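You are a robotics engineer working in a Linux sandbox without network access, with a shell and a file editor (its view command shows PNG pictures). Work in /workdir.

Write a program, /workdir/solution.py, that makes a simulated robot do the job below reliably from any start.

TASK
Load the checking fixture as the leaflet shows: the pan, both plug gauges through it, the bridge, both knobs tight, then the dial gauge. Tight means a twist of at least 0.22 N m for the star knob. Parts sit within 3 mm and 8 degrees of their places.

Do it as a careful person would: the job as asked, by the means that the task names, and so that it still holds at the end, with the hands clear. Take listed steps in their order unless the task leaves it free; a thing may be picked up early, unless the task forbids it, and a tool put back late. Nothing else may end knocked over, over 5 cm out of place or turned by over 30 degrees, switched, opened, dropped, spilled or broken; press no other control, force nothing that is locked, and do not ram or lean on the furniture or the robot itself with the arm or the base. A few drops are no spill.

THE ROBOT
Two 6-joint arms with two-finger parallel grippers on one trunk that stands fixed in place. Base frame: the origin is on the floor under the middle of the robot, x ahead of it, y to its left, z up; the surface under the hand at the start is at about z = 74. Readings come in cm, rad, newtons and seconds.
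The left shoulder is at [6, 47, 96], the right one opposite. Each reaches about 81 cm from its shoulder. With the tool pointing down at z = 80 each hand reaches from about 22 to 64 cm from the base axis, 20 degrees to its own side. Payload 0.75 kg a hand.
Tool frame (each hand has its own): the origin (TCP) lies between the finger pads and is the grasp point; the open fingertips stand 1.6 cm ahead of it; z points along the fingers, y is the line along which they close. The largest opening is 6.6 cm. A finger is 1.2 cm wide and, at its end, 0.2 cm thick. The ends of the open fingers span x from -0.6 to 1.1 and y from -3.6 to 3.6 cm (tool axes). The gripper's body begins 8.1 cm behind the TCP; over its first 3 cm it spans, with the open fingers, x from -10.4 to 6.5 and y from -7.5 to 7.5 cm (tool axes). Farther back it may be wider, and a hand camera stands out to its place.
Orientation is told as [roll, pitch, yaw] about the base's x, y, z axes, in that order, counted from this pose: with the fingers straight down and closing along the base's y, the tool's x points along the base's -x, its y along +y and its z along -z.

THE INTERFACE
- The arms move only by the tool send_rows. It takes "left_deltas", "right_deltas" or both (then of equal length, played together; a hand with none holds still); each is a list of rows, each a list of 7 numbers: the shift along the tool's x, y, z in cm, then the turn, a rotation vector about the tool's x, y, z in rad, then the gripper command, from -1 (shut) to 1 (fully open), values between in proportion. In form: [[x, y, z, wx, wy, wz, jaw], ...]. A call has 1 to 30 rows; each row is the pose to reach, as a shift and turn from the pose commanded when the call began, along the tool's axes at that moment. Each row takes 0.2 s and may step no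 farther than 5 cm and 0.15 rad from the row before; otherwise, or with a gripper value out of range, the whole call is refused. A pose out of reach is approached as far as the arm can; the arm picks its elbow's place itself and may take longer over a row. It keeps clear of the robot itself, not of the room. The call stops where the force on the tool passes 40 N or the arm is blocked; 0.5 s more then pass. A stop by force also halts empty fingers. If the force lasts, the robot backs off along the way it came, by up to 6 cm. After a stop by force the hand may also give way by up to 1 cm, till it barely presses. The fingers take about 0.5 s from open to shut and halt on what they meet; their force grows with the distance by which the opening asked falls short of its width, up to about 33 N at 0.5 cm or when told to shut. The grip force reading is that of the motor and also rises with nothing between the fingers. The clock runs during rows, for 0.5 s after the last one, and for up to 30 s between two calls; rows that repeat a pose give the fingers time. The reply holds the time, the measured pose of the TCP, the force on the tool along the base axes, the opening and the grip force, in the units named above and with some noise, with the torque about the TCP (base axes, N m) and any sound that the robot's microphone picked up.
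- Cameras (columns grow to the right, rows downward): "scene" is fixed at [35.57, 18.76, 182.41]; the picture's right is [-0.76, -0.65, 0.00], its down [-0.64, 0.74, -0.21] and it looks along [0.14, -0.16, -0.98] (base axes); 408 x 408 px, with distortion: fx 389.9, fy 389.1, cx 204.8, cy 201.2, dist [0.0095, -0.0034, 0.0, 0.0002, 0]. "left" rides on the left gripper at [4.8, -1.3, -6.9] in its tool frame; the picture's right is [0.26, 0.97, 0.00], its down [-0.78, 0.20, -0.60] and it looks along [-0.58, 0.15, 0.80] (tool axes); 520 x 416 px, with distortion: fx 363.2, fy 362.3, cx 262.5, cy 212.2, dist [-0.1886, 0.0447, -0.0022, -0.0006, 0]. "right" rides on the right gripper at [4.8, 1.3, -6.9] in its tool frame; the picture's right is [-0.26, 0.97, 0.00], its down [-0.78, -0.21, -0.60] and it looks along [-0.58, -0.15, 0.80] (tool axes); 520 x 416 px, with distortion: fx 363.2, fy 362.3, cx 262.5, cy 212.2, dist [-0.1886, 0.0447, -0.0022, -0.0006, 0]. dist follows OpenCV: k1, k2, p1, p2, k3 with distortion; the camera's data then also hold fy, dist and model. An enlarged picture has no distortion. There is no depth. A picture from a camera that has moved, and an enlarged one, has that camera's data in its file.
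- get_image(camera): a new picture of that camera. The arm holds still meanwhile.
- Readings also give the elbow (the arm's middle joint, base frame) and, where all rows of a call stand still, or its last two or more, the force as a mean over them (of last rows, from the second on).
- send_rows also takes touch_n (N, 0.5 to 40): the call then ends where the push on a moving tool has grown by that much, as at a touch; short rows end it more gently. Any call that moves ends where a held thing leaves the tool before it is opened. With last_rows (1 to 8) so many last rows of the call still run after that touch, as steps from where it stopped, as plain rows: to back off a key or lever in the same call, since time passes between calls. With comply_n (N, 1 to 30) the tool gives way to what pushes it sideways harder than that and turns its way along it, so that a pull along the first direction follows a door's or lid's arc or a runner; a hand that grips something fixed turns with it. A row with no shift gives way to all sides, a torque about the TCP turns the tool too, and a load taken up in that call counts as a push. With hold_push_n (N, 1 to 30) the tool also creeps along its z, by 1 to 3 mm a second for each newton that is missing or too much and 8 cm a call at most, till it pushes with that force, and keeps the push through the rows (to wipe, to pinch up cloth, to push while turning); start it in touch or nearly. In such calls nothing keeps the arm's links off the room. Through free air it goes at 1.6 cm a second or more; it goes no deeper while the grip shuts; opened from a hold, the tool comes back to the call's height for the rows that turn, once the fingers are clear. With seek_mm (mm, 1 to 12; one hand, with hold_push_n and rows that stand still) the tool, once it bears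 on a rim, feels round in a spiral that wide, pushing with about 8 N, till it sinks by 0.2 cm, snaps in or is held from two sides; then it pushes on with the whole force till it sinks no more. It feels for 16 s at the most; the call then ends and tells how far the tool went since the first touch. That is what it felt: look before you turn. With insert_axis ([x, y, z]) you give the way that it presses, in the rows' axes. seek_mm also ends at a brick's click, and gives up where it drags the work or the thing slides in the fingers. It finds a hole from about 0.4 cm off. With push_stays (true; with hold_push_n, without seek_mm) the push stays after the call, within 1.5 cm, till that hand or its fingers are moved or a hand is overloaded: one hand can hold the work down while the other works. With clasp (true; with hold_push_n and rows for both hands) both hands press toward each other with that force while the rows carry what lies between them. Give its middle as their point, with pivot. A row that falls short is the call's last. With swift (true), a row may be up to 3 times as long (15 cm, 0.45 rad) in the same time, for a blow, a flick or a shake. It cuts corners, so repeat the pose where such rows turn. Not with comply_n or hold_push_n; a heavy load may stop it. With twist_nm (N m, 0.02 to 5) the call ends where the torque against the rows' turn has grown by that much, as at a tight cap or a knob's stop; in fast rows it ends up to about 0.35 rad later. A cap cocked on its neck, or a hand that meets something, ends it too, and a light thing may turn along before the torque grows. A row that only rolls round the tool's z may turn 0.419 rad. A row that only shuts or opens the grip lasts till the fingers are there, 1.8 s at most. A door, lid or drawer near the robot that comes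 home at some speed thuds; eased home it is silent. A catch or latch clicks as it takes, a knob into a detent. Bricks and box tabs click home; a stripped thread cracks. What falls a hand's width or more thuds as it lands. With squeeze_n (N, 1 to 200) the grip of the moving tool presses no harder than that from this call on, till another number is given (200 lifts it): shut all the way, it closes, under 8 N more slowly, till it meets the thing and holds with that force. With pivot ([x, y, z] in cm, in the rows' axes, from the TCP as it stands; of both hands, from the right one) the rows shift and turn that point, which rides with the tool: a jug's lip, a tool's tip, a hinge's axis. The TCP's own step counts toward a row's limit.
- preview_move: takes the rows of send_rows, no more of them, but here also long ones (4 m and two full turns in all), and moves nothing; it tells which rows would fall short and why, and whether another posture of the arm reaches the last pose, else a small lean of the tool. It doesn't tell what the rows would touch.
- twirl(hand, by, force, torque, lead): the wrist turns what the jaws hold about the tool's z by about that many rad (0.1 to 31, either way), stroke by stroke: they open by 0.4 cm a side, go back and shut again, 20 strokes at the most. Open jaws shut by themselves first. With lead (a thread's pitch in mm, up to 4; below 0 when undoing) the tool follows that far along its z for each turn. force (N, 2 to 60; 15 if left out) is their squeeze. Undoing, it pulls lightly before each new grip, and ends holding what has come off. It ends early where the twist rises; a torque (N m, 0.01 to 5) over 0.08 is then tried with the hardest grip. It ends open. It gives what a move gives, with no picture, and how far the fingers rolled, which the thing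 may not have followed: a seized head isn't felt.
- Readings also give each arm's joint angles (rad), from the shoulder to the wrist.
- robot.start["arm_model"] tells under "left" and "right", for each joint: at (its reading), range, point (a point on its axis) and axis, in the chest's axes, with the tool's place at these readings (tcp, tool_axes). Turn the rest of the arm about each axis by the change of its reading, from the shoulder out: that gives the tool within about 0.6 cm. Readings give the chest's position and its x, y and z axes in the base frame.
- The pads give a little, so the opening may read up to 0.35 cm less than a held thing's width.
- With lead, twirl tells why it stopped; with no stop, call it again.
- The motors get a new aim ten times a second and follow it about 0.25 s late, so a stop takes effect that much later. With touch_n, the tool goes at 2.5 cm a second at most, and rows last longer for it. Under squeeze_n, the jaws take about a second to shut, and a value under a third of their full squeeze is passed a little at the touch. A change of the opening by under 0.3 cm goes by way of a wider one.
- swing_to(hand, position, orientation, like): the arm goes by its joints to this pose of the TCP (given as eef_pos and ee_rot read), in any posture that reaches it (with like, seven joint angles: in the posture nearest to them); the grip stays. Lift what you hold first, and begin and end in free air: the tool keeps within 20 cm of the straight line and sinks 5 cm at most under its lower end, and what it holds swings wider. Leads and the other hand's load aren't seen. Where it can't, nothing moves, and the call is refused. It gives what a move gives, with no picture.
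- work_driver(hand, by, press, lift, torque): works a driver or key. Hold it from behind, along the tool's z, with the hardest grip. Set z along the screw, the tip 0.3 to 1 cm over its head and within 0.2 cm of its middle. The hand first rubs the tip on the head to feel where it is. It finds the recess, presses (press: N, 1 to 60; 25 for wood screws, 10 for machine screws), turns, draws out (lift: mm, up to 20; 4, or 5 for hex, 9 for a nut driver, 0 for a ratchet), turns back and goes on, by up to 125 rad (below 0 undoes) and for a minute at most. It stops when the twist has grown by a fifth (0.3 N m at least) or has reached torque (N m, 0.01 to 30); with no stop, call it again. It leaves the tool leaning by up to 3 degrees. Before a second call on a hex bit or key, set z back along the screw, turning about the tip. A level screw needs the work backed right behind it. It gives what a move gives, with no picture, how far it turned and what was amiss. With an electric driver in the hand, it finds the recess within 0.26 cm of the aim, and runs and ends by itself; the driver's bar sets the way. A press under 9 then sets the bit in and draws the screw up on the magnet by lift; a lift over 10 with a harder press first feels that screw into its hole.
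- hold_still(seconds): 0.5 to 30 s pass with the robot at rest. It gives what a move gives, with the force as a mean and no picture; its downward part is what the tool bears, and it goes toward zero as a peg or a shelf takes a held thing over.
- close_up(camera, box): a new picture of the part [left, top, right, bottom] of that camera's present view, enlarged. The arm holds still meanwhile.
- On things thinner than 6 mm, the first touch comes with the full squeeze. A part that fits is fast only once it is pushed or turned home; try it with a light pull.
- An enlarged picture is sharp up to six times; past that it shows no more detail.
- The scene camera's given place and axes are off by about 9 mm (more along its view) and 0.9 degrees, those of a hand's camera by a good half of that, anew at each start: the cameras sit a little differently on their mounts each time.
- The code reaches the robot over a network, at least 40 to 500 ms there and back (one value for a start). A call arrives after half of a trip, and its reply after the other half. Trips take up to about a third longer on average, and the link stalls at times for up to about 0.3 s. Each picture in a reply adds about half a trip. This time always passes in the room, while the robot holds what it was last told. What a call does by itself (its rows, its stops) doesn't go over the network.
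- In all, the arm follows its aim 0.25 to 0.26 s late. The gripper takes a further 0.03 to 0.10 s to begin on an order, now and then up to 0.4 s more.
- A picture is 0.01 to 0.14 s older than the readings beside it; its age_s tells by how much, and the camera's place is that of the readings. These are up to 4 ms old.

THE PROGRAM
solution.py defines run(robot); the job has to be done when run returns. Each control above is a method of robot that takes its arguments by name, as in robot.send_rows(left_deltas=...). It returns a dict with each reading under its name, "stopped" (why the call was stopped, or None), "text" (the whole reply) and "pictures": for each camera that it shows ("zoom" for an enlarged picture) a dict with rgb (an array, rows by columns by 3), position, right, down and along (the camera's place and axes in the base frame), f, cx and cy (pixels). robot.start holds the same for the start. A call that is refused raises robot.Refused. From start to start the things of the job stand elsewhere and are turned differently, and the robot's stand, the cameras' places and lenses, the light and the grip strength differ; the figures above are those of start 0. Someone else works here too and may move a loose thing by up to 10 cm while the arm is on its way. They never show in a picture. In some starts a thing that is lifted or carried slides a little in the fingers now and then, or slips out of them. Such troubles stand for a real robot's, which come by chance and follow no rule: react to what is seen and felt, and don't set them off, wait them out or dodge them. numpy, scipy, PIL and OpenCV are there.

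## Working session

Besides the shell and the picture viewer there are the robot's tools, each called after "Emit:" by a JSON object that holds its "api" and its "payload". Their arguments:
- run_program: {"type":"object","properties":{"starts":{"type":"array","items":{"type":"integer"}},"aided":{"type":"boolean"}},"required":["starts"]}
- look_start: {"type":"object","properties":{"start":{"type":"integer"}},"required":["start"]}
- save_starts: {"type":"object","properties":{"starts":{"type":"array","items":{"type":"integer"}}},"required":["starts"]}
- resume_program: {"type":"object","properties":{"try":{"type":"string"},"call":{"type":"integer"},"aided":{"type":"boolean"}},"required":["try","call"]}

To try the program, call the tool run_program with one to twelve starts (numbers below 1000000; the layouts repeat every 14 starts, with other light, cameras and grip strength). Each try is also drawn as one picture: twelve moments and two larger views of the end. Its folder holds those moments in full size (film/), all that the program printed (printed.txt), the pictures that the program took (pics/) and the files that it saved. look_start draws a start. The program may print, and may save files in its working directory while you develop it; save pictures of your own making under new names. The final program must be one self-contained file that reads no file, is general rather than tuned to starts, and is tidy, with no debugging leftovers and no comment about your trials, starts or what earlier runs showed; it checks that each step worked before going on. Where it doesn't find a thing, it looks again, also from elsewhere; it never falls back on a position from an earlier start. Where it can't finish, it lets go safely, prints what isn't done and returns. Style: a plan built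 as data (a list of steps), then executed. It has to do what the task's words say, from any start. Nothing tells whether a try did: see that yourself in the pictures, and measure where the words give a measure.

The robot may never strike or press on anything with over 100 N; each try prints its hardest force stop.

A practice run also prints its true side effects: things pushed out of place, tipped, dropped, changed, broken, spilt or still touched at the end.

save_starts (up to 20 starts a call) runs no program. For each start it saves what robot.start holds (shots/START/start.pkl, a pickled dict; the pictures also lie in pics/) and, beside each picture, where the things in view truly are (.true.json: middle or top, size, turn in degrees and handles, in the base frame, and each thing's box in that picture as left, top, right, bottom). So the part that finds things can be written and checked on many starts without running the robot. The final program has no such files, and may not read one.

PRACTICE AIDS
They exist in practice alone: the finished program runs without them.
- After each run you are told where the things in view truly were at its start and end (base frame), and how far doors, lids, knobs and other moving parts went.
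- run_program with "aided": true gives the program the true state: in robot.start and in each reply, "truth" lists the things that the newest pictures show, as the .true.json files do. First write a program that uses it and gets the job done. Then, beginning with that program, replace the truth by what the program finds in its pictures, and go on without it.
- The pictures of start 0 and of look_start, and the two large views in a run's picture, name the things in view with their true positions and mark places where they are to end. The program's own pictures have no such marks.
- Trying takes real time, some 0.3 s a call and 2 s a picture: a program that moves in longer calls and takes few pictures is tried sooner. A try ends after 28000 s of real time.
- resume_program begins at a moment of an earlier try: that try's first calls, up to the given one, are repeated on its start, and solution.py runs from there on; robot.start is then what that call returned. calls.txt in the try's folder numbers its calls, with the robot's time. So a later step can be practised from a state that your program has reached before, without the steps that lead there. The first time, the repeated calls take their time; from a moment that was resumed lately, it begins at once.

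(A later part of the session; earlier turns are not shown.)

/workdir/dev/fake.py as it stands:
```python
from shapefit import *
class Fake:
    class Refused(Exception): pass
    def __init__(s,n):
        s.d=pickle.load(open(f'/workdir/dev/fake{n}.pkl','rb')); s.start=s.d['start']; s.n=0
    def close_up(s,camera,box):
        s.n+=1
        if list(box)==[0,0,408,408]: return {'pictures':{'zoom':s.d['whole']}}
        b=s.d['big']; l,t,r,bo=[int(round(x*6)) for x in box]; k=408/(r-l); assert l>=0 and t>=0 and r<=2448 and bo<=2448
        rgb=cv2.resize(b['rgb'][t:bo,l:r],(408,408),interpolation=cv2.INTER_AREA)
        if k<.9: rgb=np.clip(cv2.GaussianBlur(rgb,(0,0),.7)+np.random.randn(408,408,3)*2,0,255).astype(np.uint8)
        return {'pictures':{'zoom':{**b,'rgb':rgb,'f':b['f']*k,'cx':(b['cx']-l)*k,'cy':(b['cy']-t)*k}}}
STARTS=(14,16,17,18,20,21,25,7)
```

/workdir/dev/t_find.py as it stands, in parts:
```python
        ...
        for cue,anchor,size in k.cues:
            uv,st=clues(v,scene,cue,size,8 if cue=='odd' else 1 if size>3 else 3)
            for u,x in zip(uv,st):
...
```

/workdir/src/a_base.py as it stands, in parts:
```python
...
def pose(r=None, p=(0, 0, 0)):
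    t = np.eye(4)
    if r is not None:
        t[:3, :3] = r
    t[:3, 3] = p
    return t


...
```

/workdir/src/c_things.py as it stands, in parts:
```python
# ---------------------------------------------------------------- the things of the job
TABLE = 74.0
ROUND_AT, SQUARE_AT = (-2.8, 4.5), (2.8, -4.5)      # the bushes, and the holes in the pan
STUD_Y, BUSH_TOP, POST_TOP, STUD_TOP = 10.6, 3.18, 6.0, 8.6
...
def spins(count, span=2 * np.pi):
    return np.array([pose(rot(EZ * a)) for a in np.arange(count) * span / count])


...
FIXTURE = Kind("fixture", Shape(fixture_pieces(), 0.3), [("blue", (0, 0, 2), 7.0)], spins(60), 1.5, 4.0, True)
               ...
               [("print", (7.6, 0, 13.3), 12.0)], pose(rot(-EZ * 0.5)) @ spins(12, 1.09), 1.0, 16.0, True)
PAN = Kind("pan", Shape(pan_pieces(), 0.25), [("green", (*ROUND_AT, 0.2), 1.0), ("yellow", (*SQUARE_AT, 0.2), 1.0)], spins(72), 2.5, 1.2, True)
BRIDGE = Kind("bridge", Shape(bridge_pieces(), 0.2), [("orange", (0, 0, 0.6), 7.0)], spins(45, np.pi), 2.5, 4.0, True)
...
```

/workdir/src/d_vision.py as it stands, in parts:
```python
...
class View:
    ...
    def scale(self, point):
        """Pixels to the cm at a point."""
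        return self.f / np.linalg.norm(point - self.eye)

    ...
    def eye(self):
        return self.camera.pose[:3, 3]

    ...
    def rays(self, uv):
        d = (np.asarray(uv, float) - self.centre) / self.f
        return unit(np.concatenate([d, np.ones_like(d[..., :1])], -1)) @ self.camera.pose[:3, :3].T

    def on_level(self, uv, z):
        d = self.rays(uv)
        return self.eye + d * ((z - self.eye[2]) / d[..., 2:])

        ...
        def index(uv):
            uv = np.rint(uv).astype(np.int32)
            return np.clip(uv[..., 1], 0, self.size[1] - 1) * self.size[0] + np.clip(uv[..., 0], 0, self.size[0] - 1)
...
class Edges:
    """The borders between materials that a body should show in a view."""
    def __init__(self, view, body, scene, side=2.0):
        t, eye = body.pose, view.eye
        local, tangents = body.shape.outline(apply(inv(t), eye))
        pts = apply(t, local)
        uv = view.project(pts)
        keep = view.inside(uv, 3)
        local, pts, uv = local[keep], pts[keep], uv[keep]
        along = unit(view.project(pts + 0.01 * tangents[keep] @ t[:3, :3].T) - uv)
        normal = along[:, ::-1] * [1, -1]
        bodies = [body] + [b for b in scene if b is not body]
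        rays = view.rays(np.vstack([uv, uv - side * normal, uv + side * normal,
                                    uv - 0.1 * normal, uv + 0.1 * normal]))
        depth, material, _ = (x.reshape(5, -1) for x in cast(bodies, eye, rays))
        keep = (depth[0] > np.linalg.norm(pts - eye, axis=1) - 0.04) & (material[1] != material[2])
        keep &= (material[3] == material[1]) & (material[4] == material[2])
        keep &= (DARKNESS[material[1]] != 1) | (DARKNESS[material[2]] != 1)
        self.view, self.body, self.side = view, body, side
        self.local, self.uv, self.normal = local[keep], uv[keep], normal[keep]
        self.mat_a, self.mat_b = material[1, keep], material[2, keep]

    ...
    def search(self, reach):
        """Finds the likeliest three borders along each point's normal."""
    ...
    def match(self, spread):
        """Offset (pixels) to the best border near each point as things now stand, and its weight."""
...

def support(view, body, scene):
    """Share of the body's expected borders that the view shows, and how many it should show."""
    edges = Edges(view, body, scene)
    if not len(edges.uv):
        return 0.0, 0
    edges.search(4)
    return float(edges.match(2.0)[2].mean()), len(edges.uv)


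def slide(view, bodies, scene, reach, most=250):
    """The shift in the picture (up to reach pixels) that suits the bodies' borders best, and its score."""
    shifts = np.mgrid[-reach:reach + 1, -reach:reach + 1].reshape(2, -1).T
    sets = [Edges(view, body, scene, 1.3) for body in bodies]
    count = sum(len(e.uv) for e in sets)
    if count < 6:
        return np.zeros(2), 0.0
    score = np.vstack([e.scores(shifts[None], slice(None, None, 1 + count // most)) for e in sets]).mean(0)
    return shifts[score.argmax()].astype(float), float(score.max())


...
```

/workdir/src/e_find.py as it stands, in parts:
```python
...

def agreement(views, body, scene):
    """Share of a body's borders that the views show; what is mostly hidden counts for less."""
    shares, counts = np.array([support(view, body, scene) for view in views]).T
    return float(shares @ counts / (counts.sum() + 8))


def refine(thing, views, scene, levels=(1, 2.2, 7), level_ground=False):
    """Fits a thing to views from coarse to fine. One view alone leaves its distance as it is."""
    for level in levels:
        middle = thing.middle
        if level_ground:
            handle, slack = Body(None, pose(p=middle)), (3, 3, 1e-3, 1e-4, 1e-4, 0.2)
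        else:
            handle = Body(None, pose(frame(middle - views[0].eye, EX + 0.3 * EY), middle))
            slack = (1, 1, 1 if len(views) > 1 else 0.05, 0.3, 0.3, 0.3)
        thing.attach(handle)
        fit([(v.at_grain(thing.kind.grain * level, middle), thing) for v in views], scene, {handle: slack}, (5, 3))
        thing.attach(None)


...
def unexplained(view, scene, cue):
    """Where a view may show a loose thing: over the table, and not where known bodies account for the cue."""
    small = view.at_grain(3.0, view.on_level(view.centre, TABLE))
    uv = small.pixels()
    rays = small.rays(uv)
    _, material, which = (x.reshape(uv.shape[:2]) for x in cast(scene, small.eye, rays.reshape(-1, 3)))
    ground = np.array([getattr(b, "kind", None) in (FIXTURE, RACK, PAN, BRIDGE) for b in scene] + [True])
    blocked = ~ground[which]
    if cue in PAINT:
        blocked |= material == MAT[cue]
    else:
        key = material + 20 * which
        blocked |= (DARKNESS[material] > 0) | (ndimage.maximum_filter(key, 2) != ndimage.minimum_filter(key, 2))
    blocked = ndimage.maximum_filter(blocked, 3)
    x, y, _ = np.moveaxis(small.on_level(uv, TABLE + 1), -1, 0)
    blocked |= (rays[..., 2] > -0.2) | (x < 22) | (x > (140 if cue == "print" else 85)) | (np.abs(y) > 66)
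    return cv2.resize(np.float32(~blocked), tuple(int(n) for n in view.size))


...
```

View /workdir/dev/t.png

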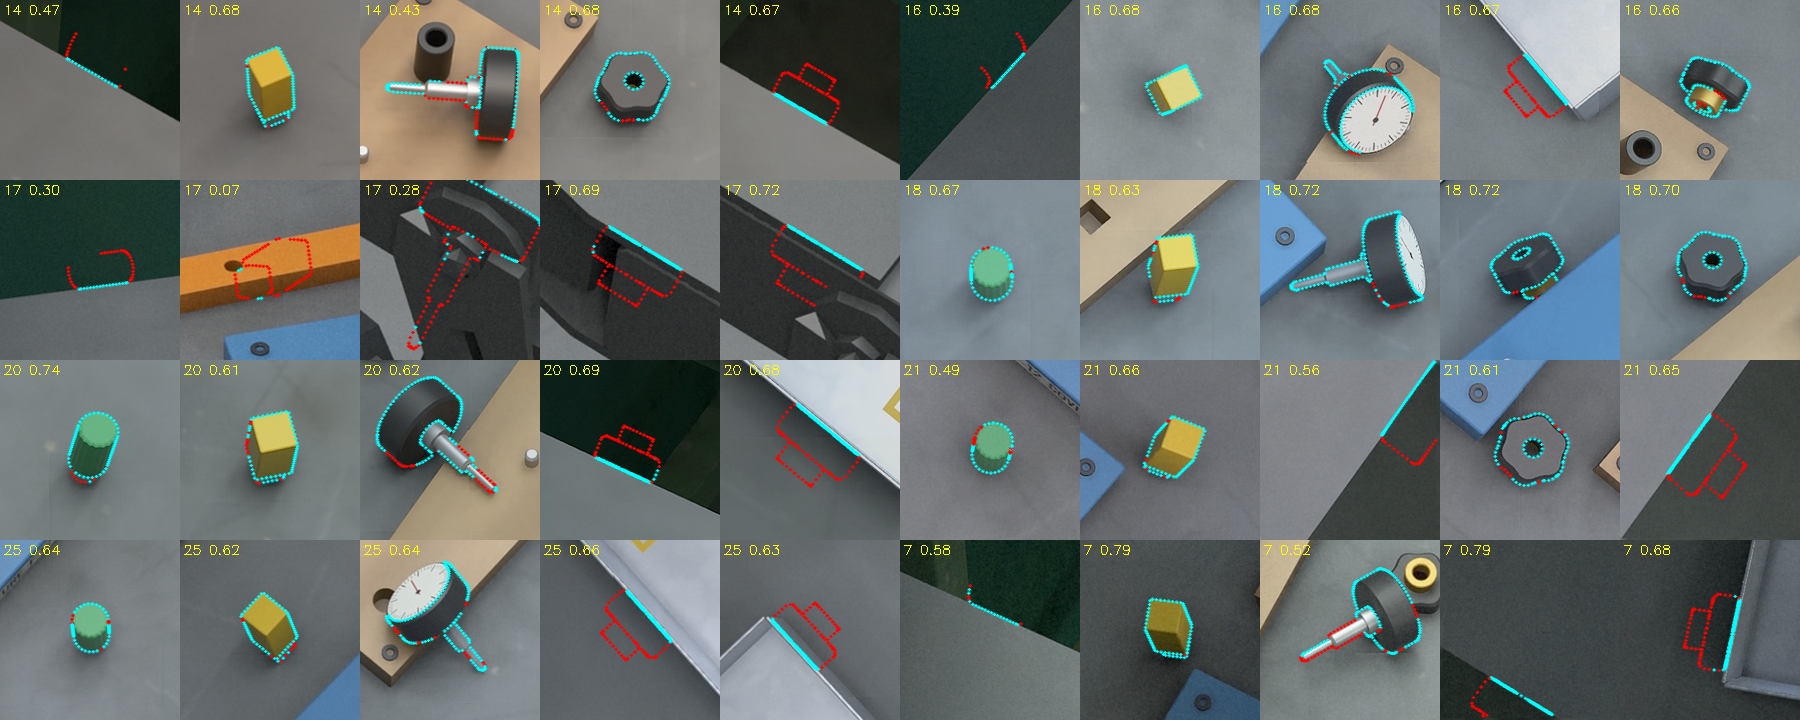

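```bash
cd /workdir && export OMP_NUM_THREADS=1 && python3 - <<'E'
p='src/d_vision.py'; s=open(p).read()
s=s.replace('''        self.view, self.body, self.side = view, body, side
''','''        keep = np.nonzero(keep)[0]
        cells = np.floor(uv[keep] / max(1.0, 0.8 * body.shape.step * view.scale(body.middle))) @ [1, 4096]
        keep = keep[np.sort(np.unique(cells, return_index=True)[1])]
        self.view, self.body, self.side = view, body, side
''')
a=s.index('def support('); b=s.index('def slide(')
s=s[:a]+'''def agreement(views, body, scene):
    """Share of a body's expected borders that the views show, in the direction where they show least."""
    shown, expected = np.zeros((2, 2)), 4 * np.eye(2)
    for view in views:
        edges = Edges(view, body, scene)
        if len(edges.uv):
            edges.search(4)
            shown += edges.normal.T @ (edges.normal * edges.match(2.0)[2][:, None])
            expected += edges.normal.T @ edges.normal
    return float(np.linalg.eigvals(np.linalg.solve(expected, shown)).real.min())


'''+s[b:]
open(p,'w').write(s)
p='src/e_find.py'; s=open(p).read()
a=s.index('def agreement('); b=s.index('def refine(')
s=s[:a]+s[b:]
s=s.replace('''    x, y, _ = np.moveaxis(small.on_level(uv, TABLE + 1), -1, 0)
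    blocked |= (rays[..., 2] > -0.2) | (x < 22) | (x > (140 if cue == "print" else 85)) | (np.abs(y) > 66)
''','''    x, y, _ = np.moveaxis(small.on_level(uv, TABLE), -1, 0)
    middle = next((b.pose[1, 3] for b in scene if getattr(b, "kind", None) is FIXTURE), 0.0)
    blocked |= (rays[..., 2] > -0.2) | (x < 23) | (x > (140 if cue == "print" else 85)) | (np.abs(y - middle) > BENCH_HALF - 4)
''')
open(p,'w').write(s)
p='src/c_things.py'; s=open(p).read()
s=s.replace('TABLE = 74.0\n','TABLE, BENCH_HALF = 74.0, 65.0                      # the fixture is bolted to the middle of the bench\n')
s=s.replace('''[("green", (*ROUND_AT, 0.2), 1.0), ("yellow", (*SQUARE_AT, 0.2), 1.0)], spins(72), 2.5, 1.2, True)''','''[("odd", (0, 0, 1.4), 6.0), ("green", (*ROUND_AT, 0.2), 1.0), ("yellow", (*SQUARE_AT, 0.2), 1.0)], spins(48), 2.0, 3.5, True)''')
open(p,'w').write(s)
E
cd dev; sed -i "s/8 if cue=='odd' else 1 if size>3 else 3/8 if cue=='odd' and size<3 else 1 if size>3 and cue!='odd' else 3/" t_find.py; python3 t_find.py
```

```text
14 bridge 0.14:0.43 [63.5 36.1 74.6] tilt 0 1s
14 pan 0.09:0.59 0.08:0.08 0.55:0.06 0.03:0.36 0.52:0.04 [39.3 21.  75.4] tilt 0 4s
14 round  0.70:0.53 0.05:0.10 [ 40.1 -16.   76.2] tilt 1 1s
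14 square 0.67:0.66 0.03:0.09 [ 73.4 -19.5  76.2] tilt 1 1s
14 dial g 0.63:0.36 0.54:0.10 0.46:0.17 0.15:0.13 0.13:0.05 0.11:0.08 0.11:0.09 0.10:0.05 [ 60.9 -26.8  77.7] tilt 90 4s
14 star k 0.54:0.57 0.46:0.57 0.15:0.03 0.15:0.05 0.13:0.03 0.11:0.09 0.11:0.03 0.10:0.03 [ 50.2 -30.4  75. ] tilt 1 5s
14 star k 0.46:0.57 0.15:0.03 0.15:0.05 0.13:0.03 0.12:0.43 0.11:0.09 0.11:0.03 0.10:0.03 [ 50.6 -15.8  75. ] tilt 1 5s
16 bridge 0.13:0.71 [60.7 29.3 74.6] tilt 0 0s
16 pan 0.09:0.69 0.06:0.16 0.53:0.28 0.08:0.70 0.42:0.06 0.17:0.42 0.06:0.04 [35.7 14.8 75.4] tilt 0 5s
16 round  0.68:0.46 [ 42.5 -28.7  76.2] tilt 1 0s
16 square 0.56:0.61 0.24:0.18 0.08:0.04 [ 38.2 -35.2  76.2] tilt 0 1s
16 dial g 0.56:0.14 0.45:0.12 0.31:0.65 0.18:0.68 0.16:0.13 0.08:0.12 0.08:0.02 0.08:0.08 [ 55.4 -25.3  76.1] tilt 47 4s
16 star k 0.56:0.63 0.45:0.55 0.16:0.04 0.11:0.05 0.08:0.07 0.08:0.05 0.08:0.06 0.07:0.05 [ 60.6 -42.3  75.7] tilt 91 5s
16 star k 0.45:0.55 0.16:0.04 0.11:0.05 0.08:0.07 0.08:0.05 0.08:0.06 0.07:0.05 0.07:0.03 [ 50.4 -34.2  76.6] tilt 3 5s
17 bridge 0.10:0.64 [45.8 12.5 74.6] tilt 0 0s
17 pan 0.25:0.13 0.08:0.22 0.07:0.03 0.70:0.08 0.14:0.07 0.10:0.07 0.09:0.04 0.08:0.08 [ 52.2 -16.4  75.4] tilt 0 6s
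17 round  0.82:0.74 0.20:0.33 [ 63.1 -29.3  76.2] tilt 1 1s
17 square 0.12:0.04 0.11:0.04 0.10:0.03 [43.8 10.4 76.2] tilt 78 1s
17 dial g 0.68:0.15 0.68:0.19 0.66:0.11 0.62:0.20 0.62:0.20 0.61:0.16 0.61:0.09 0.60:0.14 [ 30.6 -33.2  76.8] tilt 105 4s
17 star k 0.68:0.23 0.68:0.18 0.66:0.63 0.61:0.16 0.61:0.55 0.60:0.22 0.59:0.15 0.58:0.16 [ 62.9 -44.8  75. ] tilt 1 4s
17 star k 0.68:0.23 0.68:0.18 0.61:0.16 0.61:0.55 0.60:0.22 0.59:0.15 0.58:0.16 0.57:0.09 [ 50.3 -36.7  76.6] tilt 1 4s
18 bridge 0.14:0.80 [60.4 27.9 74.6] tilt 0 0s
18 pan 0.09:0.24 0.08:0.07 0.05:0.35 0.50:0.06 0.07:0.64 0.57:0.12 0.04:0.05 0.03:0.09 [46.4 23.5 75.4] tilt 0 6s
18 round  0.66:0.58 [39.   2.1 76.2] tilt 23 0s
18 square 0.72:0.62 0.04:0.02 0.04:0.06 [ 47.  -31.   76.2] tilt 0 1s
18 dial g 0.64:0.68 0.59:0.07 0.58:0.13 0.14:0.16 0.13:0.08 0.11:0.12 0.11:0.12 0.10:0.11 [ 44.4 -15.7  75.3] tilt 66 5s
18 star k 0.59:0.65 0.58:0.65 0.16:0.11 0.14:0.07 0.13:0.15 0.11:0.14 0.11:0.03 0.10:0.04 [64.1 -1.3 75.3] tilt 45 6s
18 star k 0.58:0.65 0.16:0.11 0.14:0.07 0.13:0.15 0.11:0.14 0.11:0.03 0.10:0.04 0.10:0.05 [ 64.3 -33.9  75. ] tilt 0 6s
20 bridge 0.14:0.70 [58.1 34.4 74.6] tilt 0 0s
20 pan 0.11:0.28 0.10:0.07 0.55:0.07 0.08:0.67 0.51:0.07 0.03:0.03 [43.  25.4 75.4] tilt 0 3s
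20 round  0.70:0.60 0.04:0.17 [ 33.1 -25.8  76.2] tilt 2 1s
20 square 0.66:0.53 0.04:0.02 [ 37.1 -13.3  76.2] tilt 0 1s
20 dial g 0.70:0.52 0.60:0.14 0.59:0.12 0.19:0.03 0.18:0.10 0.17:0.06 0.17:0.10 0.16:0.06 [ 58.4 -26.5  76.1] tilt 91 5s
20 star k 0.60:0.37 0.59:0.55 0.19:0.04 0.18:0.10 0.17:0.07 0.17:0.06 0.16:0.05 0.12:0.01 [ 65.4 -31.5  75. ] tilt 1 6s
20 star k 0.60:0.37 0.19:0.04 0.18:0.10 0.17:0.07 0.17:0.06 0.16:0.05 0.12:0.01 0.12:0.01 [ 67.1 -19.4  75.3] tilt 47 6s
21 bridge 0.10:0.61 [57.9 14.5 74.6] tilt 0 0s
21 pan 0.10:0.08 0.07:0.19 0.53:0.05 0.14:0.60 0.56:0.11 0.17:0.08 0.04:0.07 [48.6 27.2 75.4] tilt 0 4s
21 round  0.69:0.46 [41.9 -4.3 76.2] tilt 1 0s
21 square 0.71:0.57 0.23:0.21 0.05:0.05 [ 65.  -16.2  76.2] tilt 4 1s
21 dial g 0.69:0.22 0.34:0.20 0.16:0.06 0.14:0.12 0.08:0.08 0.08:0.15 0.07:0.06 0.07:0.05 [ 43.8 -34.6  77.2] tilt 174 5s
21 star k 0.34:0.60 0.31:0.65 0.23:0.04 0.16:0.03 0.14:0.02 0.08:0.17 0.08:0.11 0.07:0.03 [ 43.2 -37.2  75.1] tilt 178 6s
21 star k 0.34:0.60 0.23:0.04 0.16:0.03 0.14:0.02 0.08:0.17 0.08:0.11 0.07:0.03 0.07:0.05 [ 47.7 -17.4  75.1] tilt 4 5s
25 bridge 0.09:0.65 [44.1 -1.8 74.6] tilt 0 0s
25 pan 0.08:0.70 0.07:0.11 0.50:0.20 0.52:0.06 [38.6 17.2 75.4] tilt 0 2s
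25 round  0.66:0.54 0.04:0.27 [ 40.3 -19.3  76.2] tilt 1 1s
25 square 0.68:0.59 [ 65.6 -22.1  76.2] tilt 1 0s
25 dial g 0.44:0.15 0.40:0.18 0.39:0.61 0.15:0.06 0.14:0.17 0.12:0.05 0.11:0.04 0.10:0.05 [ 47.1 -42.1  76.1] tilt 47 4s
25 star k 0.44:0.59 0.40:0.47 0.16:0.16 0.15:0.03 0.14:0.02 0.12:0.02 0.11:0.05 0.10:0.02 [ 49.6 -51.9  76.6] tilt 1 4s
25 star k 0.40:0.47 0.16:0.16 0.15:0.03 0.14:0.02 0.12:0.02 0.11:0.05 0.10:0.02 0.08:0.13 [ 42.5 -31.8  75. ] tilt 2 5s
7 bridge 0.12:0.75 [54.5 15.6 74.6] tilt 0 1s
7 pan 0.11:0.82 0.08:0.09 0.06:0.12 0.52:0.08 0.16:0.81 0.54:0.12 0.16:0.11 [45.4 28.5 75.4] tilt 0 5s
7 round  0.68:0.46 0.04:0.35 0.03:0.26 [38.2 -2.9 76.2] tilt 1 1s
7 square 0.70:0.76 0.23:0.23 0.04:0.49 [ 61.  -15.2  76.2] tilt 0 1s
7 dial g 0.66:0.45 0.32:0.17 0.28:0.12 0.25:0.15 0.24:0.14 0.24:0.18 0.23:0.14 0.19:0.09 [ 40.8 -31.2  76.1] tilt 90 5s
7 star k 0.32:0.60 0.28:0.09 0.25:0.59 0.25:0.07 0.24:0.14 0.24:0.17 0.23:0.12 0.19:0.09 [ 43.8 -16.1  75. ] tilt 2 7s
7 star k 0.28:0.09 0.25:0.59 0.25:0.07 0.24:0.14 0.24:0.17 0.23:0.12 0.19:0.09 0.19:0.11 [ 39.  -35.9  75. ] tilt 179 5s
```

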